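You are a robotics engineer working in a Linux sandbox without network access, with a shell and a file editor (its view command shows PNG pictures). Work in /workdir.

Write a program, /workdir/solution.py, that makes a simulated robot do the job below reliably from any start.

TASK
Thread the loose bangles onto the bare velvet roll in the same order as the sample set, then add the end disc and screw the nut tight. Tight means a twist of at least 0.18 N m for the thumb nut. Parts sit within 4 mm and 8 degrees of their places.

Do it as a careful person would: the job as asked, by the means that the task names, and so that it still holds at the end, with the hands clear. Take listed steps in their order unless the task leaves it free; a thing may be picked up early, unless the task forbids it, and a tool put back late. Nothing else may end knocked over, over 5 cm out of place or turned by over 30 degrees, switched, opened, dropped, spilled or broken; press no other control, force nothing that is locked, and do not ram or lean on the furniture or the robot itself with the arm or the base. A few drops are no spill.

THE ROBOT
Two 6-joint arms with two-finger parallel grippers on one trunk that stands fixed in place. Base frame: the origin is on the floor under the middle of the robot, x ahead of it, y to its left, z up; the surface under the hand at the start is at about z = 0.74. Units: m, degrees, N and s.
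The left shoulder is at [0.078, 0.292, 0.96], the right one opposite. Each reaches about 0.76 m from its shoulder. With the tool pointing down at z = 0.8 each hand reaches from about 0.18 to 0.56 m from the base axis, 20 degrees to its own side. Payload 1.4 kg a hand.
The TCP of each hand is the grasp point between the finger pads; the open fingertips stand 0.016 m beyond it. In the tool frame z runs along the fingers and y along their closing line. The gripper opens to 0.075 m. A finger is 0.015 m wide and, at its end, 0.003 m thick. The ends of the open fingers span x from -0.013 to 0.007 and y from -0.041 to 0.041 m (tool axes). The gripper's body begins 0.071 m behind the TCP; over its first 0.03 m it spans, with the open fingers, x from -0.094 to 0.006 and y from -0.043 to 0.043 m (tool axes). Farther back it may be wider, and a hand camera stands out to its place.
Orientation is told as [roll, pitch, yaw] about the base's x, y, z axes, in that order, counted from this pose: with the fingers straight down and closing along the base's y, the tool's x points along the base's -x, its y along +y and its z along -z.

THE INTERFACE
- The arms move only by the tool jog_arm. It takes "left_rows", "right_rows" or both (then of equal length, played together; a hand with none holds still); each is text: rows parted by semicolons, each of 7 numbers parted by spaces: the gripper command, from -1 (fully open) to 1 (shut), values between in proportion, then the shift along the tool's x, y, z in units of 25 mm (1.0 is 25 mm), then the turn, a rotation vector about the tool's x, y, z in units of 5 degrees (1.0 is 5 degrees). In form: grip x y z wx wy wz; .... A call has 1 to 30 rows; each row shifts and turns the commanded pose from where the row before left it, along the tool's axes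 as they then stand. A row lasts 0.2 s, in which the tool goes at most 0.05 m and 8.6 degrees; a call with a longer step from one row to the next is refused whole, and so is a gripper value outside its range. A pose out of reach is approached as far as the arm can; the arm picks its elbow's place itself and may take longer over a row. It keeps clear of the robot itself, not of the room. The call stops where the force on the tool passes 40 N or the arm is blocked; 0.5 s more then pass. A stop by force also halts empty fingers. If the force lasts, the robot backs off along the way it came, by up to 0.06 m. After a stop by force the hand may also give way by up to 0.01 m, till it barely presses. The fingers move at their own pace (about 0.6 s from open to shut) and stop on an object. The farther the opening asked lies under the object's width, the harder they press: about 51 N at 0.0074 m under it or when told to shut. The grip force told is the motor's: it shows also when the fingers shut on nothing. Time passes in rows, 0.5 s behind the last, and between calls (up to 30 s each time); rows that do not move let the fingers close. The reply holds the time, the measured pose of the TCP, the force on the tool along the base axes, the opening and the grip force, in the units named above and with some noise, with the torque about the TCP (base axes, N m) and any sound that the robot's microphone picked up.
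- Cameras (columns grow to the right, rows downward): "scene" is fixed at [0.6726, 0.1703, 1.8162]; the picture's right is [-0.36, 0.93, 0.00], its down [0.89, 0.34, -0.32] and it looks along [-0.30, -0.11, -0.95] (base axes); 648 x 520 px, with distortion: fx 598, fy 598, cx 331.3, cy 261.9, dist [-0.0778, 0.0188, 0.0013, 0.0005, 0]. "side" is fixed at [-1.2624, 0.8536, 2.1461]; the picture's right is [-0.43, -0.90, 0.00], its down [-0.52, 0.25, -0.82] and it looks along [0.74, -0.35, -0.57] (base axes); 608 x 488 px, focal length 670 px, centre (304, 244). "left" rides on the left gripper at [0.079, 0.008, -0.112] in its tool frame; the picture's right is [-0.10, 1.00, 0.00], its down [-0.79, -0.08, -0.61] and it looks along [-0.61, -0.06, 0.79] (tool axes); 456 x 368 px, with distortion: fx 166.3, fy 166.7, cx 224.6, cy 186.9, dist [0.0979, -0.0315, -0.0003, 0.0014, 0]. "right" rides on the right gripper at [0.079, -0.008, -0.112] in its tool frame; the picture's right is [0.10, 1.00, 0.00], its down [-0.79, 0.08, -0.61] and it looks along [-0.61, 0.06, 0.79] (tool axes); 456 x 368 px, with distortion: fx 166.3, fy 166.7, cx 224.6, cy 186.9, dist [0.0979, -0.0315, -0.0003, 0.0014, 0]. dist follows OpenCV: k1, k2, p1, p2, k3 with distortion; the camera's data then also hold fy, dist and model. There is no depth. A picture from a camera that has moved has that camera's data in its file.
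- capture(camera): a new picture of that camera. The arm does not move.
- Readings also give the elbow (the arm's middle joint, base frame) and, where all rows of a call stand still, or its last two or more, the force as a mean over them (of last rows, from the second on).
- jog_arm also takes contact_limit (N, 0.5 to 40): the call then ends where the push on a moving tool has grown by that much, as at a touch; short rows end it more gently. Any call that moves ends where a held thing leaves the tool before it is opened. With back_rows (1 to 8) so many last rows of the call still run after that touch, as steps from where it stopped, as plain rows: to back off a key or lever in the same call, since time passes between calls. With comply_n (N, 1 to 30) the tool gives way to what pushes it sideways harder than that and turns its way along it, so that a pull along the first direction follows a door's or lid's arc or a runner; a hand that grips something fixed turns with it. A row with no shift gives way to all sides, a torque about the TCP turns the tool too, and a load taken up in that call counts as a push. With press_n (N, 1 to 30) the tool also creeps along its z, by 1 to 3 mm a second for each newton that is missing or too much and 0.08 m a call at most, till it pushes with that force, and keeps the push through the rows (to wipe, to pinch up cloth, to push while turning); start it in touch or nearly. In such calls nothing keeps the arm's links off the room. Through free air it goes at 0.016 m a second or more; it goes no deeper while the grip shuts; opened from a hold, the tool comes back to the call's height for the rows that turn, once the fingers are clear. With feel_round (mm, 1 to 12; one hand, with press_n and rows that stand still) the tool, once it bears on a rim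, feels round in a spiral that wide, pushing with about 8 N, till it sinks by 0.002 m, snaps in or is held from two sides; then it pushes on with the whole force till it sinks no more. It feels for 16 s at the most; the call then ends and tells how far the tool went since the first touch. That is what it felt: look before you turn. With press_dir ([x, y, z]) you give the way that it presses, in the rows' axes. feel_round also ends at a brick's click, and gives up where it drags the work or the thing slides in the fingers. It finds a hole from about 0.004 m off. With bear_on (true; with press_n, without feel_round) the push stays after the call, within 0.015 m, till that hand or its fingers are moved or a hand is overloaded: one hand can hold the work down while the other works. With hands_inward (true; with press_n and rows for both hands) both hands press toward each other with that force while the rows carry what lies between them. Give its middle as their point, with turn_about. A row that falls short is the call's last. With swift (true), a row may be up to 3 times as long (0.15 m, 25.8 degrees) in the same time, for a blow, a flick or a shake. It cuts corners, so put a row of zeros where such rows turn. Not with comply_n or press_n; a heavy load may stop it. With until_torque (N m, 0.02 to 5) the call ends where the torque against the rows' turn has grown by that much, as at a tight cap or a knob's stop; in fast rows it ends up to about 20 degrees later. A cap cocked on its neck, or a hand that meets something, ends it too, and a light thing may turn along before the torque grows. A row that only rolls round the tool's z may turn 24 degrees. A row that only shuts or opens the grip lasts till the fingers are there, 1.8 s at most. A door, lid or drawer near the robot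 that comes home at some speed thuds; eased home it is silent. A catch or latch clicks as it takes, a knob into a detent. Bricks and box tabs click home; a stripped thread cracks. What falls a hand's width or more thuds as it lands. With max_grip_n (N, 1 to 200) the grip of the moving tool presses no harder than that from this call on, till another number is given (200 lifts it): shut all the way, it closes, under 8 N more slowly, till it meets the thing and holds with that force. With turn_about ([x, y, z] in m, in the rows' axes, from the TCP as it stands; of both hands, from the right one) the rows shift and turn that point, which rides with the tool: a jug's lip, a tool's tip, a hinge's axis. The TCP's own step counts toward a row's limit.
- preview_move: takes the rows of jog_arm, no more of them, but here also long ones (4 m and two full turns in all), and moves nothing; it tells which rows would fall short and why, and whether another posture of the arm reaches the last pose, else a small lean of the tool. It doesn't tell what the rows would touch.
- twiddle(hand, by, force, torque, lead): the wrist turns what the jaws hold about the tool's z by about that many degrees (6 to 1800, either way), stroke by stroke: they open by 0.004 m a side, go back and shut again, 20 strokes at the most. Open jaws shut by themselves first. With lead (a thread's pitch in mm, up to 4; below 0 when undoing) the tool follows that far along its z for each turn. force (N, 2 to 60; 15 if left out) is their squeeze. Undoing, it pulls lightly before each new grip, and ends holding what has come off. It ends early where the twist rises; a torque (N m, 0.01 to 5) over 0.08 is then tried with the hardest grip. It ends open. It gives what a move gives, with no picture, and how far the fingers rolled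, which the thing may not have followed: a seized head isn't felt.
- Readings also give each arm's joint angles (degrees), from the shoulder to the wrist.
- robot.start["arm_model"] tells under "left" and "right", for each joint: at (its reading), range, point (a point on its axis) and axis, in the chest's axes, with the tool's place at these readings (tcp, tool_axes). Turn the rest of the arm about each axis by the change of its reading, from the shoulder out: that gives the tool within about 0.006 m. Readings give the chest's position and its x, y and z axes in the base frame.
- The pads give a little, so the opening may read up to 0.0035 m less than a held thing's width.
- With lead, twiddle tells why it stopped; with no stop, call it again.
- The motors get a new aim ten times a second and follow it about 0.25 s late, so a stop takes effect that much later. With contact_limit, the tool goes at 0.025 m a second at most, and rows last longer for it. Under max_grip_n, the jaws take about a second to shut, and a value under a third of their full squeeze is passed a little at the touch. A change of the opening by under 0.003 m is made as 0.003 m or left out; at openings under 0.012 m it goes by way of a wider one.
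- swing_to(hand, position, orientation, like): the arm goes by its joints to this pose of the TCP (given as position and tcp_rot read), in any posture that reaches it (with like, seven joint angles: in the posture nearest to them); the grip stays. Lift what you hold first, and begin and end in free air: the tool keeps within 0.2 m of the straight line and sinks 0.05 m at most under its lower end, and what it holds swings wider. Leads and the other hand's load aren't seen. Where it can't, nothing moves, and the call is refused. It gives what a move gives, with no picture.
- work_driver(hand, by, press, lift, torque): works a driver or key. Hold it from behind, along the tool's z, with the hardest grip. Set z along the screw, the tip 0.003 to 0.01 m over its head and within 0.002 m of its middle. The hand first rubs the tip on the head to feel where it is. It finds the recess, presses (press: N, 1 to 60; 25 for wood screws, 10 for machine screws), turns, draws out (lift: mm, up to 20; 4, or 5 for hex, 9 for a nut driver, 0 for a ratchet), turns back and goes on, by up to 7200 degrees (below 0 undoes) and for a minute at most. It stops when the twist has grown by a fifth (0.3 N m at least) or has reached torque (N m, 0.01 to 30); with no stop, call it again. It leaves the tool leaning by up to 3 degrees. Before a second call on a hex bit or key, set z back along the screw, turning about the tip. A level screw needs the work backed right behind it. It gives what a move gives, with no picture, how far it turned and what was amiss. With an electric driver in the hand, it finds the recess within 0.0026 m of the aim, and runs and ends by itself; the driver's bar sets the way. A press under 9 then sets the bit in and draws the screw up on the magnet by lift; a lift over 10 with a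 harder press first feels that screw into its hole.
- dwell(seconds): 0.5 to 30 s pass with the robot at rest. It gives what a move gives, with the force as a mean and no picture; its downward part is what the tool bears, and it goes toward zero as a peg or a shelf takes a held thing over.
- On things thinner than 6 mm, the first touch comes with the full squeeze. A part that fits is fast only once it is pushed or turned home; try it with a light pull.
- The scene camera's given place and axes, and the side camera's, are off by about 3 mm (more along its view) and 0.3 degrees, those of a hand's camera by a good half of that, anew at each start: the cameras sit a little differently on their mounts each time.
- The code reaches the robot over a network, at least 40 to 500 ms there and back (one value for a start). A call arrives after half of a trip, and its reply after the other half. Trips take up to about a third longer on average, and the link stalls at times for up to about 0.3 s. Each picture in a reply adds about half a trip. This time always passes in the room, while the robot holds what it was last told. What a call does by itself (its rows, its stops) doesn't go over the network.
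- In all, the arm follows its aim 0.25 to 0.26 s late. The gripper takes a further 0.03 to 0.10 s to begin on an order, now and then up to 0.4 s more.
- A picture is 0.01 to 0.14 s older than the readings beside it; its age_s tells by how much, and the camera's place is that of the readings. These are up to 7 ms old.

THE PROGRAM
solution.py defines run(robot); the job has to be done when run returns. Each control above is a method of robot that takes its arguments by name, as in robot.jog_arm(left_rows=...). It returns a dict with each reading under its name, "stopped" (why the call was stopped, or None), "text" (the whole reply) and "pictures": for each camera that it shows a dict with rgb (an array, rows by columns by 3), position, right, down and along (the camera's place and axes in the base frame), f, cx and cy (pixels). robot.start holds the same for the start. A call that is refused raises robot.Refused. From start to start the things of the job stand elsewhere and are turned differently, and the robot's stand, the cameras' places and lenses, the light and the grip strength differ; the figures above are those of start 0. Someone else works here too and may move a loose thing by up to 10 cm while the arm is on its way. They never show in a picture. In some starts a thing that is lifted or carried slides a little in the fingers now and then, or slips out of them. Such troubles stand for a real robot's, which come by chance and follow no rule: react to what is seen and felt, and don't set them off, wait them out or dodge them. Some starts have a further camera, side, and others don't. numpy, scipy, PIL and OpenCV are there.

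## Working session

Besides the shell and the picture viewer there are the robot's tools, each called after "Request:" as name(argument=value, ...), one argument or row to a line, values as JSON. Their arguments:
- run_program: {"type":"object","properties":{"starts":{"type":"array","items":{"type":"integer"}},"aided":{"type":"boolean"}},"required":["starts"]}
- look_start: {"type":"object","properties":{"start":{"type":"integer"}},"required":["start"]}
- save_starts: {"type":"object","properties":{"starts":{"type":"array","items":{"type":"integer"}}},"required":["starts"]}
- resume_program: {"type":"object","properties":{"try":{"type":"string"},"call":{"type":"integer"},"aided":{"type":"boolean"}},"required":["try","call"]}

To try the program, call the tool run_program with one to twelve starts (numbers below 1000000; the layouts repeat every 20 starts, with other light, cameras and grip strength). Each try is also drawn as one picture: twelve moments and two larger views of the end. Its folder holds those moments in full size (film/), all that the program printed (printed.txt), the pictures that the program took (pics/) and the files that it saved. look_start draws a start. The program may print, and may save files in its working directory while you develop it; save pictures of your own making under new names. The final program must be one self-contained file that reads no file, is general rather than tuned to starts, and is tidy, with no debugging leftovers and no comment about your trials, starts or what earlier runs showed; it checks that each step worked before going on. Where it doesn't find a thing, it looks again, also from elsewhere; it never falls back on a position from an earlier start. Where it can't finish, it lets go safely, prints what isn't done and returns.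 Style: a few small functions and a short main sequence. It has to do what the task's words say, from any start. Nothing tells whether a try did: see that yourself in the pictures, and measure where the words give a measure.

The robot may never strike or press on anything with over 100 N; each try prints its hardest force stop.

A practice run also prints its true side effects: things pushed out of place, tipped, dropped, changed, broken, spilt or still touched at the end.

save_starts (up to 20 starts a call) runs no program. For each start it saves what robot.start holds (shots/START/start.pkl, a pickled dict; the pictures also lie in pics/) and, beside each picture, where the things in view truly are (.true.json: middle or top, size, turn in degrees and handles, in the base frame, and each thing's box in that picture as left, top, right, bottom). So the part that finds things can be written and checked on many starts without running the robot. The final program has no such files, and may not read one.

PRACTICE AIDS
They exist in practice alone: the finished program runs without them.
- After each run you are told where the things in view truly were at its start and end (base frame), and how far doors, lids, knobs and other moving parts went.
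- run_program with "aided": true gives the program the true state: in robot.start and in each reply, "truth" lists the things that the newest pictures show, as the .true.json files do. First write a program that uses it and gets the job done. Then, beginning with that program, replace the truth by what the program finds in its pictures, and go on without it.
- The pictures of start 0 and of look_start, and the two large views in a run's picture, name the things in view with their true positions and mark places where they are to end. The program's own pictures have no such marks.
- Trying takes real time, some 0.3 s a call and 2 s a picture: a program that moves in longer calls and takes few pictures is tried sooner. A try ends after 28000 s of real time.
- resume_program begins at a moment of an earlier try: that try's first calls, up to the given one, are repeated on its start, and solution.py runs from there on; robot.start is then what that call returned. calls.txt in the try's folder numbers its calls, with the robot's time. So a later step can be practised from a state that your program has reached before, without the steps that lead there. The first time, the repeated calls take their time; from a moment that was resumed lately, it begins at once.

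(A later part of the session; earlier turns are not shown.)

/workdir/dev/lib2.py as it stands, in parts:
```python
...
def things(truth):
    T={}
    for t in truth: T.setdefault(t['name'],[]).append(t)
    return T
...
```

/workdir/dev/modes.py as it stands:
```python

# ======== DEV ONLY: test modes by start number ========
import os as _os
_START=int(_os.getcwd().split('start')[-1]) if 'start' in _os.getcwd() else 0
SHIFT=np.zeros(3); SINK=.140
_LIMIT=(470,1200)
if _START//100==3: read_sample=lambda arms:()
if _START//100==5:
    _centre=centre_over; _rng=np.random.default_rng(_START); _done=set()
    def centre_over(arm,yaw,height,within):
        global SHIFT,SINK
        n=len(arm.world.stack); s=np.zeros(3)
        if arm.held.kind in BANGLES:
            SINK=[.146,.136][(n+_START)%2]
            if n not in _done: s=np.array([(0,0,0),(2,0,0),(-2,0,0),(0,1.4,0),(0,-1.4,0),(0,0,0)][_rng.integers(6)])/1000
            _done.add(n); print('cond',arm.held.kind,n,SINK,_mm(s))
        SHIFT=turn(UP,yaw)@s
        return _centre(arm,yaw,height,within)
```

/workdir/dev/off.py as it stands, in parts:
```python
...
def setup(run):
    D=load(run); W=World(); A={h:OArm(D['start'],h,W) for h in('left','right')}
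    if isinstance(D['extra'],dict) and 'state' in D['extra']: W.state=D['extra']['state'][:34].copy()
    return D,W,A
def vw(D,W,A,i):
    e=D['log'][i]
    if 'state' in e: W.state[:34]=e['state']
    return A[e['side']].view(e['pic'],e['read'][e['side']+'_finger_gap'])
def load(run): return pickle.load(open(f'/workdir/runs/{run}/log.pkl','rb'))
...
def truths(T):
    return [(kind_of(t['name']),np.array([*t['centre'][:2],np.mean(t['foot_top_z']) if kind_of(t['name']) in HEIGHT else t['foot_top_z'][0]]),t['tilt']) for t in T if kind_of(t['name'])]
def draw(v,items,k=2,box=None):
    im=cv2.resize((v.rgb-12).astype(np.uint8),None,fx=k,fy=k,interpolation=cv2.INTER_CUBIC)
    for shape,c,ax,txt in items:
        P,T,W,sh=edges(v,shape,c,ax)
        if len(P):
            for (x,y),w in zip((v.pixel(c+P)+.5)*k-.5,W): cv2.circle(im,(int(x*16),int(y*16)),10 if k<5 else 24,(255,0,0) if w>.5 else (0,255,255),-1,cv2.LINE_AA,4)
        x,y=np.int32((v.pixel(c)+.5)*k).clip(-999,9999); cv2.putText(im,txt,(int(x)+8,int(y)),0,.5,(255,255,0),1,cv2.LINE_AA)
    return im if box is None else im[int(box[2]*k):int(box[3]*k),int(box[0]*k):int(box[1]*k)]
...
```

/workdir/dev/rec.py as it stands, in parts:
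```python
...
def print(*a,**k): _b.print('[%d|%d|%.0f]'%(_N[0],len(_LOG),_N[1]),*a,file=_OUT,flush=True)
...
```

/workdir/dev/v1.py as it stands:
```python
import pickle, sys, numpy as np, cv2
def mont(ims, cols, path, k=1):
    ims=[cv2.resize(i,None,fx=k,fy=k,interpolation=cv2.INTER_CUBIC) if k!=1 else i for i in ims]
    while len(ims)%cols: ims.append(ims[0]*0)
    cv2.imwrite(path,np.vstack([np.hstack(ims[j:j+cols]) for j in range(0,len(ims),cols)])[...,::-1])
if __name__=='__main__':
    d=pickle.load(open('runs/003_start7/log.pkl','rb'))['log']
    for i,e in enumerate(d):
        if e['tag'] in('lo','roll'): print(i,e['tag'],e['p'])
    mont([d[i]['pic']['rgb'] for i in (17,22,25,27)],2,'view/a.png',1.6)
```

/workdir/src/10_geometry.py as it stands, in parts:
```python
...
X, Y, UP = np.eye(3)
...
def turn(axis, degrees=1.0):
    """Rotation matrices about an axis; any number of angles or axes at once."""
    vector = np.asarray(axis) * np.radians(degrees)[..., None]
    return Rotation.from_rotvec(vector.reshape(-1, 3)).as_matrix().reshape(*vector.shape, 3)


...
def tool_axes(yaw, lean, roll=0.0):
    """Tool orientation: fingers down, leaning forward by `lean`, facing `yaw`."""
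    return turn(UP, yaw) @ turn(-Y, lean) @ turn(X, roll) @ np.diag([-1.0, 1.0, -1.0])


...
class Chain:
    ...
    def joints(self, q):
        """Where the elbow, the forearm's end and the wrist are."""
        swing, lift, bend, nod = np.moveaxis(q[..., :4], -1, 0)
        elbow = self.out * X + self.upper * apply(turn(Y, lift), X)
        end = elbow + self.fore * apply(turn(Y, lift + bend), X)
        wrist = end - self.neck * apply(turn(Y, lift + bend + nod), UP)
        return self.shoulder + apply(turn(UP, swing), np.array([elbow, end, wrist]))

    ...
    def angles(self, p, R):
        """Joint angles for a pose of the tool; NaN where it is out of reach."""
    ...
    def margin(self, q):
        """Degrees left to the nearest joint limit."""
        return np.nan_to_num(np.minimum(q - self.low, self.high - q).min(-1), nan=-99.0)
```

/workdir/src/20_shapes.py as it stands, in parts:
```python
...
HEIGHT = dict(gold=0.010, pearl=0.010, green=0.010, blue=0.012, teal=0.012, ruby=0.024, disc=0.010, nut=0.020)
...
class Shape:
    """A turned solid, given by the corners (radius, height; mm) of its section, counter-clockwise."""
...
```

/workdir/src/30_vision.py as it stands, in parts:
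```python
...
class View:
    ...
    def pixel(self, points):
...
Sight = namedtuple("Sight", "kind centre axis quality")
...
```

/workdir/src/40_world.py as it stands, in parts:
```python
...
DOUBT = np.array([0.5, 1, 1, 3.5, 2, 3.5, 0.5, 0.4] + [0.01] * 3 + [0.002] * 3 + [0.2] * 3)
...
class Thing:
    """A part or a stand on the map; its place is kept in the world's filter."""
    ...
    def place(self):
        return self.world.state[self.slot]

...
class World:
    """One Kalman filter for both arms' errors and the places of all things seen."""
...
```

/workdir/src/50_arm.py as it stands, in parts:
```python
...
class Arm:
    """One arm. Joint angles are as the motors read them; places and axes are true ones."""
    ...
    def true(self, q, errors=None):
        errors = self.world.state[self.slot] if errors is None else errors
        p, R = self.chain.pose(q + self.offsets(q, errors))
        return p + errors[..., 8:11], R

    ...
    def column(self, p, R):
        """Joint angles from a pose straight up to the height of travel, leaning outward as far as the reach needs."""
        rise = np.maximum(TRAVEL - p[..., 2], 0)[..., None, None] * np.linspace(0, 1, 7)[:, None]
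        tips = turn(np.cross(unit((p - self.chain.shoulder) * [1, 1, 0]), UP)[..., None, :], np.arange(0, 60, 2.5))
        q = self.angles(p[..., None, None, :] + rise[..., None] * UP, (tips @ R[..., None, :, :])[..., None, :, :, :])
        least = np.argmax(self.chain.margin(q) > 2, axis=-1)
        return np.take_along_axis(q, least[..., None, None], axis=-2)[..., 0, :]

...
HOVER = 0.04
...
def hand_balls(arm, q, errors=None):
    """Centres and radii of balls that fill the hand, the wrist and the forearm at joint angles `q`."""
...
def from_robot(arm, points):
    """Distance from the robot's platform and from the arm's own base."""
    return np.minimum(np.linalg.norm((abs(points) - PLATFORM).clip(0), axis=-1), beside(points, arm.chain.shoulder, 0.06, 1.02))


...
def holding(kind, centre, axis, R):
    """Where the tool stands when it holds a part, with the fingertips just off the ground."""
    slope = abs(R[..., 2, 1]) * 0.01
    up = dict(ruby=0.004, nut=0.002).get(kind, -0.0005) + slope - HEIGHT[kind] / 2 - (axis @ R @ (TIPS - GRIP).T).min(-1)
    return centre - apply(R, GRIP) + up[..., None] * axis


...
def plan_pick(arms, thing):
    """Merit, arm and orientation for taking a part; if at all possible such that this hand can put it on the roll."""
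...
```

View /workdir/view/a.png

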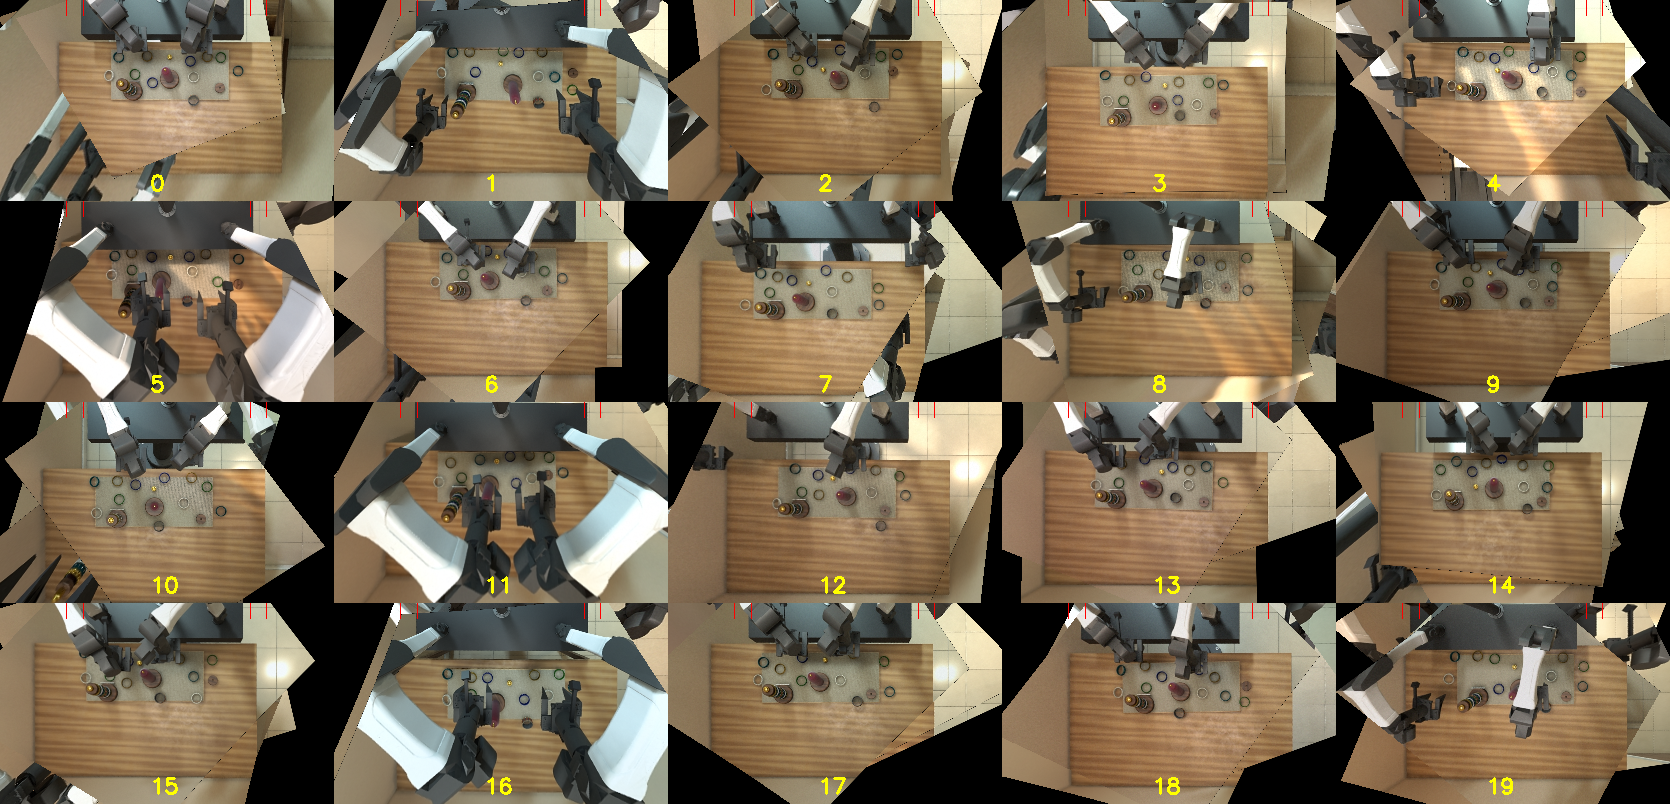

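```bash
cd /workdir && cat > dev/g2.py <<'E'
from off import *
import json
def world(n,rng):
    class R: start=pickle.load(open(f'/workdir/shots/{n}/start.pkl','rb'))
    tt={}
    for f in glob.glob(f'/workdir/shots/{n}/pics/*.true.json'):
        j=json.load(open(f)); j=j if isinstance(j,list) else j['things']
        for t in j: tt[str(t['centre'])]=t
    T=truths(tt.values()); W=World(); W.state=rng.normal(size=34)*np.tile(DOUBT,2)*np.tile([1]*8+[.3]*3+[1]*6,2); arms=[Arm(R,s,W) for s in('left','right')]; arms[0].other,arms[1].other=arms[::-1]
    for k,c,tilt in T:
        t=Thing(W,Sight(k,c,UP,1)); W.state[t.slot]=c
        if k in HEIGHT: W.things.append(t); t.tilts=turn(Y,tilt)@UP if c[0]>.49 else UP
        else: W.stands[k]=t
    return W,arms,[t for t in tt.values() if 'board' in t['name']]
if __name__=='__main__':
    rng=np.random.default_rng(0); cross=[]
    for n in range(20):
        W,arms,b=world(n,rng); s=''
        if n==0: print(arms[1].chain.low,arms[1].chain.high)
        if len(W.stands)<2: continue
        for t in W.things:
            if abs(t.place[1])>.15 and t.place[0]<.3:
                val,arm,R=plan_pick(arms,t)
                if arm.out*t.place[1]<0:
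                    v2=plan_pick([arm.other],t)[0]; s+=' %s(%.2f,%.2f) %.0f/own %.0f;'%(t.kind,*t.place[:2],val,v2)
                    cross.append(hand_balls(arm,arm.column(holding(t.kind,t.place,UP,R)+HOVER*UP,R))[0].reshape(-1,30,3)*[1,arm.out,1] if 0 else (hand_balls(arm,arm.column(holding(t.kind,t.place,UP,R)+HOVER*UP,R)),arm.out))
        ys=[t.place[1] for t in W.things]; print(n,b and b[0]['centre'][:2],'y %.2f..%.2f'%(min(ys),max(ys)),s)
    pickle.dump(cross,open('dev/cross.pkl','wb'))
E
python3 dev/g2.py
```

```text
[-148.0031 -178.0147   15.     -164.2408  -87.9962 -117.9964] [172.9969  27.9853 161.2548  11.7592  88.0038 118.0036]
0 [0.345, 0.025] y -0.33..0.43 
1 [0.351, 0.011] y -0.35..0.42  gold(0.21,-0.19) 4/own -16;
2 [0.345, -0.025] y -0.40..0.37  gold(0.24,0.18) 9/own 9;
3 [0.498, -0.066] y -0.38..0.32 
4 [0.345, 0.075] y -0.29..0.47 
5 [0.331, 0.017] y -0.33..0.42  gold(0.21,-0.21) -23/own -95;
6 [0.34, -0.014] y -0.39..0.37  gold(0.24,0.19) 7/own -16;
7 [0.445, -0.125] y -0.53..0.27 
8 [0.345, 0.075] y -0.26..0.47  blue(0.25,0.19) 9/own 8;
9 [0.395, -0.022] y -0.40..0.32  gold(0.29,-0.15) 10/own 10; gold(0.29,0.18) 10/own 10;
10 [0.495, -0.075] y -0.43..0.32 
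11 [0.345, -0.025] y -0.36..0.37 
12 [0.443, 0.021] y -0.33..0.42 
13 [0.393, -0.084] y -0.42..0.33  teal(0.29,0.23) 10/own 9;
14 [0.395, -0.075] y -0.40..0.27  teal(0.26,-0.28) 8/own 8;
15 [0.345, -0.125] y -0.48..0.28  green(0.25,0.27) 9/own 8; nut(0.27,-0.15) 10/own 9;
16 [0.445, 0.025] y -0.33..0.42 
17 [0.35, -0.081] y -0.45..0.33 
18 [0.403, 0.083] y -0.29..0.47 
19 [0.345, 0.075] y -0.33..0.48 
```

```bash
cd /workdir && cat > dev/g3.py <<'E'
from g2 import *
cross=pickle.load(open('dev/cross.pkl','rb'))
P=np.concatenate([b.reshape(-1,3)*[1,o,1] for (b,r),o in cross]); RR=np.concatenate([np.tile(r,len(b)) for (b,r),o in cross])
W,arms,b=world(0,np.random.default_rng(0)); W.state[:34]=0; a=arms[1]; out=[]
for x in(.12,.16,.2,.24):
  for y in(.38,.41,.44,.47):
    for z in(1.02,1.1,1.18,1.26):
      for yaw in(-60,-30,0,20):
        for lean in(0,15,30,45):
            q=a.angles(np.array([x,-y,z]),tool_axes(yaw,lean))
            if a.chain.margin(q)<8: continue
            B,r=hand_balls(a,q); side=(-B[:,1]+r).max(); own=(from_robot(a,B)-r).min()
            gap=(np.linalg.norm(B[:,None]-P,axis=-1)-r[:,None]-RR).min()
            if side<.535 and own>.02: out.append((round(gap,3),x,y,z,yaw,lean,round(side,3),round(own,3),q.round(0),a.chain.joints(q)[0].round(2)))
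for o in sorted(out,key=lambda o:-o[0])[:10]: print(*o)
print()
for o in [o for o in sorted(out,key=lambda o:-o[0]) if o[3]<1.05][:4]: print(*o)
print()
for o in [o for o in sorted(out,key=lambda o:-o[0]) if o[3]<1.15][:4]: print(*o)
E
python3 dev/g3.py
```

```text
0.128 0.24 0.47 1.18 -30 45 0.535 0.163 [ -50. -110.   66.    0.   14.  -15.] [ 0.02 -0.25  1.21]
0.111 0.16 0.47 1.1 -30 45 0.535 0.083 [ -79. -124.   92.   -2.   32.  -39.] [ 0.04 -0.18  1.18]
0.108 0.2 0.47 1.18 -60 45 0.52 0.159 [ -45. -115.   68.    2.  -11.   11.] [-0.   -0.24  1.2 ]
0.107 0.24 0.47 1.1 -30 45 0.535 0.083 [ -50. -120.   93.  -16.   14.  -15.] [-0.01 -0.21  1.19]
0.104 0.2 0.47 1.1 -30 45 0.535 0.083 [ -63. -123.   94.  -10.   23.  -25.] [ 0.   -0.19  1.18]
0.101 0.24 0.44 1.18 -30 45 0.505 0.159 [ -43. -114.   68.    1.    9.   -9.] [-0.   -0.24  1.2 ]
0.095 0.12 0.47 1.1 -60 45 0.52 0.083 [ -80. -132.   97.   -7.   14.  -14.] [ 0.03 -0.14  1.15]
0.092 0.12 0.44 1.02 -60 15 0.53 0.068 [ -67. -119.  102.    2.    2.   -7.] [ 0.02 -0.2   1.19]
0.092 0.12 0.47 1.02 -30 45 0.535 0.035 [ -97. -128.  112.   -6.   40.  -59.] [ 0.08 -0.16  1.17]
0.09 0.12 0.44 1.02 -30 30 0.517 0.038 [ -80. -128.  108.   -0.   22.  -46.] [ 0.03 -0.16  1.17]

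0.092 0.12 0.44 1.02 -60 15 0.53 0.068 [ -67. -119.  102.    2.    2.   -7.] [ 0.02 -0.2   1.19]
0.092 0.12 0.47 1.02 -30 45 0.535 0.035 [ -97. -128.  112.   -6.   40.  -59.] [ 0.08 -0.16  1.17]
0.09 0.12 0.44 1.02 -30 30 0.517 0.038 [ -80. -128.  108.   -0.   22.  -46.] [ 0.03 -0.16  1.17]
0.088 0.24 0.47 1.02 -30 45 0.535 0.03 [ -50. -126.  115.  -32.   14.  -15.] [-0.03 -0.2   1.17]

0.111 0.16 0.47 1.1 -30 45 0.535 0.083 [ -79. -124.   92.   -2.   32.  -39.] [ 0.04 -0.18  1.18]
0.107 0.24 0.47 1.1 -30 45 0.535 0.083 [ -50. -120.   93.  -16.   14.  -15.] [-0.01 -0.21  1.19]
0.104 0.2 0.47 1.1 -30 45 0.535 0.083 [ -63. -123.   94.  -10.   23.  -25.] [ 0.   -0.19  1.18]
0.095 0.12 0.47 1.1 -60 45 0.52 0.083 [ -80. -132.   97.   -7.   14.  -14.] [ 0.03 -0.14  1.15]
```

```bash
cd /workdir && cat > dev/g4.py <<'E'
from off import *
run=sys.argv[1]; D,W,A=setup(run); ims=[]
for i in eval(sys.argv[2]):
    e=D['log'][i]; v=vw(D,W,A,i); items=[]
    for corner,sq,c,ax in e['note'].get('items',[]):
        sh=Shape(*corner); sh.squeeze=sq; items.append((sh,c,ax,''))
    c=e['stands']['roll']+.18*UP; x,y=v.pixel(c).astype(int); s=int(sys.argv[3]); k=420/(2*s)
    im=draw(v,items if '-n' not in sys.argv else [],k,(x-s,x+s,y-s,y+s)).copy(); im=cv2.resize(im,(420,420)); cv2.putText(im,str(i),(4,16),0,.6,(255,255,0),2); ims.append(im)
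mont(ims,4,'view/a.png')
E
rm -f view/*.png; python3 dev/g4.py 028_start313 "[39,41,43,47,40,46,48,49,50,51,52,53]" 36
```

```text
Traceback (most recent call last):
  File "/workdir/dev/g4.py", line 7, in <module>
    c=e['stands']['roll']+.18*UP; x,y=v.pixel(c).astype(int); s=int(sys.argv[3]); k=420/(2*s)
      ~^^^^^^^^^^
KeyError: 'stands'
```

View /workdir/view/a.png

```text
The path /workdir/view/a.png does not exist. Please provide a valid path.
```

```bash
cd /workdir; wc -l src/*.py dev/modes.py dev/dbg.py dev/rec.py; cat src/10_geometry.py src/20_shapes.py
```

```text
   95 src/10_geometry.py
  108 src/20_shapes.py
  276 src/30_vision.py
  108 src/40_world.py
  280 src/50_arm.py
  536 src/60_job.py
   18 dev/modes.py
   59 dev/dbg.py
   34 dev/rec.py
 1514 total
import contextlib
import copy
import functools
import itertools
from collections import Counter, namedtuple

import cv2
import numpy as np
from scipy import ndimage
from scipy.spatial.transform import Rotation

X, Y, UP = np.eye(3)


# ---------------------------------------------------------------- geometry

def unit(v):
    return v / (np.linalg.norm(v, axis=-1, keepdims=True) + 1e-12)


def turn(axis, degrees=1.0):
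    """Rotation matrices about an axis; any number of angles or axes at once."""
    vector = np.asarray(axis) * np.radians(degrees)[..., None]
    return Rotation.from_rotvec(vector.reshape(-1, 3)).as_matrix().reshape(*vector.shape, 3)


def apply(R, v):
    return (R @ np.asarray(v)[..., None])[..., 0]


def tool_axes(yaw, lean, roll=0.0):
    """Tool orientation: fingers down, leaning forward by `lean`, facing `yaw`."""
    return turn(UP, yaw) @ turn(-Y, lean) @ turn(X, roll) @ np.diag([-1.0, 1.0, -1.0])


def heading(v):
    return np.degrees(np.arctan2(v[..., 1], v[..., 0]))


def apart(a, b):
    """Level distance between places."""
    return np.linalg.norm((a - b)[..., :2], axis=-1)


def angle(a, b):
    return np.degrees(np.arccos(np.clip(a @ b, -1, 1)))


class Chain:
    """Closed-form kinematics of one arm, with its lengths and limits taken from the arm model."""

    def __init__(self, model, chest):
        real = np.any(model["axis"], axis=1)
        point, axis = np.array(model["point"])[real] + chest, unit(np.array(model["axis"])[real])
        tcp, R = np.array(model["tcp"]) + chest, Rotation.from_matrix(np.transpose(model["tool_axes"])).as_matrix()
        wrist = point[5] + axis[5] * ((point[4] - point[5]) @ axis[5])
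        self.wrist = R.T @ (wrist - tcp)
        self.shoulder = np.array([*point[0, :2], point[1, 2]])
        self.out, self.upper, self.fore, self.neck = np.linalg.norm(
            [point[1] - self.shoulder, point[2] - point[1], point[3] - point[2], wrist - point[3]], axis=1)
        sense = np.sign([axis[0, 2], 1, 1, 1, axis[4] @ np.cross(axis[1], UP), axis[5] @ R[:, 2]])
        room = (np.array(model["range"])[real].T - np.array(model["at"])[real]) * sense
        self.low, self.high = np.sort(room, axis=0) + self.angles(tcp, R)
        self.low[2] = max(self.low[2], 15.0)  # keep the elbow from stretching fully

    def joints(self, q):
        """Where the elbow, the forearm's end and the wrist are."""
        swing, lift, bend, nod = np.moveaxis(q[..., :4], -1, 0)
        elbow = self.out * X + self.upper * apply(turn(Y, lift), X)
        end = elbow + self.fore * apply(turn(Y, lift + bend), X)
        wrist = end - self.neck * apply(turn(Y, lift + bend + nod), UP)
        return self.shoulder + apply(turn(UP, swing), np.array([elbow, end, wrist]))

    def pose(self, q):
        R = tool_axes(q[..., 0], -q[..., 1:4].sum(-1), q[..., 4]) @ turn(UP, q[..., 5])
        return self.joints(q)[2] - apply(R, self.wrist), R

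    def angles(self, p, R):
        """Joint angles for a pose of the tool; NaN where it is out of reach."""
        wrist = p + apply(R, self.wrist) - self.shoulder
        swing = heading(wrist)
        R = turn(UP, -swing) @ R
        side, lean = np.arcsin(R[..., 1, 2]), np.arctan2(R[..., 0, 2], -R[..., 2, 2])
        across = np.cos(lean)[..., None] * R[..., 0, :] + np.sin(lean)[..., None] * R[..., 2, :]
        r = np.hypot(wrist[..., 0], wrist[..., 1]) - self.out - self.neck * np.sin(lean)
        z = wrist[..., 2] + self.neck * np.cos(lean)
        with np.errstate(invalid="ignore"):
            bend = np.arccos((r * r + z * z - self.upper ** 2 - self.fore ** 2) / (2 * self.upper * self.fore))
        lift = -np.arctan2(z, r) - np.arctan2(self.fore * np.sin(bend), self.upper + self.fore * np.cos(bend))
        roll = np.arctan2(across[..., 1], -across[..., 0])
        return np.degrees(np.stack([np.radians(swing), lift, bend, -lift - bend - lean, side, roll], -1))

    def margin(self, q):
        """Degrees left to the nearest joint limit."""
        return np.nan_to_num(np.minimum(q - self.low, self.high - q).min(-1), nan=-99.0)


# ---------------------------------------------------------------- shapes of the parts

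BOARD = 0.751  # height of the board that the work stands on
PLATFORM = np.array([0.16, 0.44, 0.852])  # upper front corner of the robot's platform
BASE_TOP, ROLL_TOP, STUD_TOP = 0.016, 0.161, 0.180  # above the roll's foot
NUT_SET, NUT_HOME = 0.189, 0.182  # the nut's middle when just set on the stud, and when screwed down
HEIGHT = dict(gold=0.010, pearl=0.010, green=0.010, blue=0.012, teal=0.012, ruby=0.024, disc=0.010, nut=0.020)
BANGLES = list(HEIGHT)[:6]


@functools.cache
def circle(count):
    return apply(turn(UP, (np.arange(count) + 0.5) * 360 / count), X)


def frame(axis):
    x = unit(np.cross(Y, axis))
    return np.column_stack([x, np.cross(axis, x), axis])


class Shape:
    """A turned solid, given by the corners (radius, height; mm) of its section, counter-clockwise."""

    def __init__(self, *corners):
        self.corner = np.array(corners) / 1000
        self.edge = np.roll(self.corner, -1, axis=0) - self.corner
        self.normal = unit(self.edge[:, ::-1] * [1, -1])
        self.section = np.zeros((2400, 600), np.uint8)  # 0.1 mm cells, from 30 mm below the origin
        cv2.fillPoly(self.section, [np.int32((self.corner + [0, 0.03]) * 1e4)], 1)
        self.section = cv2.erode(self.section, np.ones((7, 7)))
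        self.squeeze = np.eye(3)

    def squeezed(self, way, share):
        """This solid narrowed to a share of its width along a direction in the room."""
        shape = copy.copy(self)
        shape.squeeze = np.eye(3) + (share - 1) * np.outer(way, way)
        return shape

    def hides(self, points, eye):
        """Which points have this solid between them and the eye, all in the solid's frame."""
        way, (wide, high) = unit(eye - points), self.corner.max(0)
        level = np.hypot(way[:, 0], way[:, 1]) + 1e-6
        nearest = -(points * way)[:, :2].sum(1) / level ** 2
        enter = np.maximum(nearest - wide / level, 0.001)
        leave = np.minimum(nearest + wide / level, (high - points[:, 2]) / np.maximum(way[:, 2], 1e-6))
        ray = points[:, None] + np.linspace(enter, np.maximum(enter, leave), 40, axis=1)[..., None] * way[:, None]
        r, z = np.int32(np.hypot(ray[..., 0], ray[..., 1]) * 1e4), np.int32((ray[..., 2] + 0.03) * 1e4)
        return self.section[z.clip(0, 2399), r.clip(0, 599)].any(1)

    def facing(self, around, eye):
        """For each face and direction round the axis: does it face the eye?"""
        return self.normal[:, :1] * (around @ eye) + self.normal[:, 1:] * eye[2] > (self.normal * self.corner).sum(1)[:, None]

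    def outline(self, eye):
        """Points, tangents (with the solid on their left) and weights of the edges seen from the eye."""
        parts = []
        for i, ((r, z), (dr, dz), (nr, nz)) in enumerate(zip(self.corner, self.edge, self.normal)):
            if r > 0:
                around = circle(int(16 + 900 * r))
                before, after = 1 * self.facing(around, eye)[[i - 1, i]]
                crease = 0.4 * (self.normal[i - 1] @ self.normal[i] < 0.7)
                parts.append((around * r + z * UP, np.cross(UP, around) * (2 * after - 1)[:, None],
                              np.array([0, 1, crease])[before + after]))
            graze = (nr * r + nz * (z - eye[2])) / (nr * np.hypot(*eye[:2]) + 1e-12)
            if r + dr > 0 and abs(graze) < 1:
                count = int(1 + abs(dz) / (0.0015 + 0.1 * r))
                t = ((np.arange(count) + 0.5) / count)[:, None]
                for side in (1, -1):
                    way = turn(UP, heading(eye) + side * np.degrees(np.arccos(graze))) @ X
                    parts.append((way * (r + dr * t) + UP * (z + dz * t), side * (way * dr + UP * dz) + 0 * t, np.ones(count)))
        points, tangents, weights = (np.concatenate(part) for part in zip(*parts))
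        seen = (weights > 0) & ~self.hides(points, eye)
        return points[seen], unit(tangents[seen]), weights[seen]

    def surface(self, eye):
        """Points on the faces seen from the eye."""
        around, middle = circle(32), self.corner + self.edge / 2
        points = middle[:, :1, None] * around + middle[:, 1:, None] * UP
        sight = unit(eye - points)
        square = self.normal[:, :1] * (sight * around).sum(-1) + self.normal[:, 1:] * sight[..., 2]
        points = points[(square * np.linalg.norm(self.edge, axis=1)[:, None] > 0.002) & (middle[:, :1] > 0)]
        return points[~self.hides(points, eye)]


def tube(inner, outer, height):
    return Shape((inner, -height / 2), (outer, -height / 2), (outer, height / 2), (inner, height / 2))


NUT = [(14, -10), (14, 3), (12.5, 5), (9, 8), (0, 10)]
SHAPES = dict(gold=tube(26.9, 30.6, 8.5), pearl=tube(26.9, 30.5, 8), green=tube(26.8, 30.1, 8.6), blue=tube(27, 30.5, 10.5),
              teal=tube(27, 30.5, 10.5), ruby=tube(26.5, 29.8, 22), disc=tube(4.5, 28.7, 8.5), nut=Shape((0, -10), *NUT))


@functools.cache
def stand(*parts):
    """A roll on its base with these parts on it."""
    top = 16 + 1000 * sum(HEIGHT[kind] for kind in parts if kind in BANGLES)
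    corners = [(0, 0), (55, 0), (54.7, 16)] + [(30.4, 16), (30.4, top)] * (top > 16) + [(25.8, top)]
    corners += [(25.8, 150)] * (top < 149) + [(17, 161)] + [(29, 162.5), (29, 171)] * ("disc" in parts)
    if "nut" in parts:
        return Shape(*corners, *((r, z + 1000 * NUT_HOME) for r, z in NUT))
    return Shape(*corners, (3.6, corners[-1][1]), (3.6, 179), (0, 179))


FINGER_SHAPE = Shape((0, -2), (9, -2), (24, 60), (0, 60))  # wraps a finger, from its tip up
FULL = ("gold",) * 13 + ("disc", "nut")  # any finished set has this outline
```

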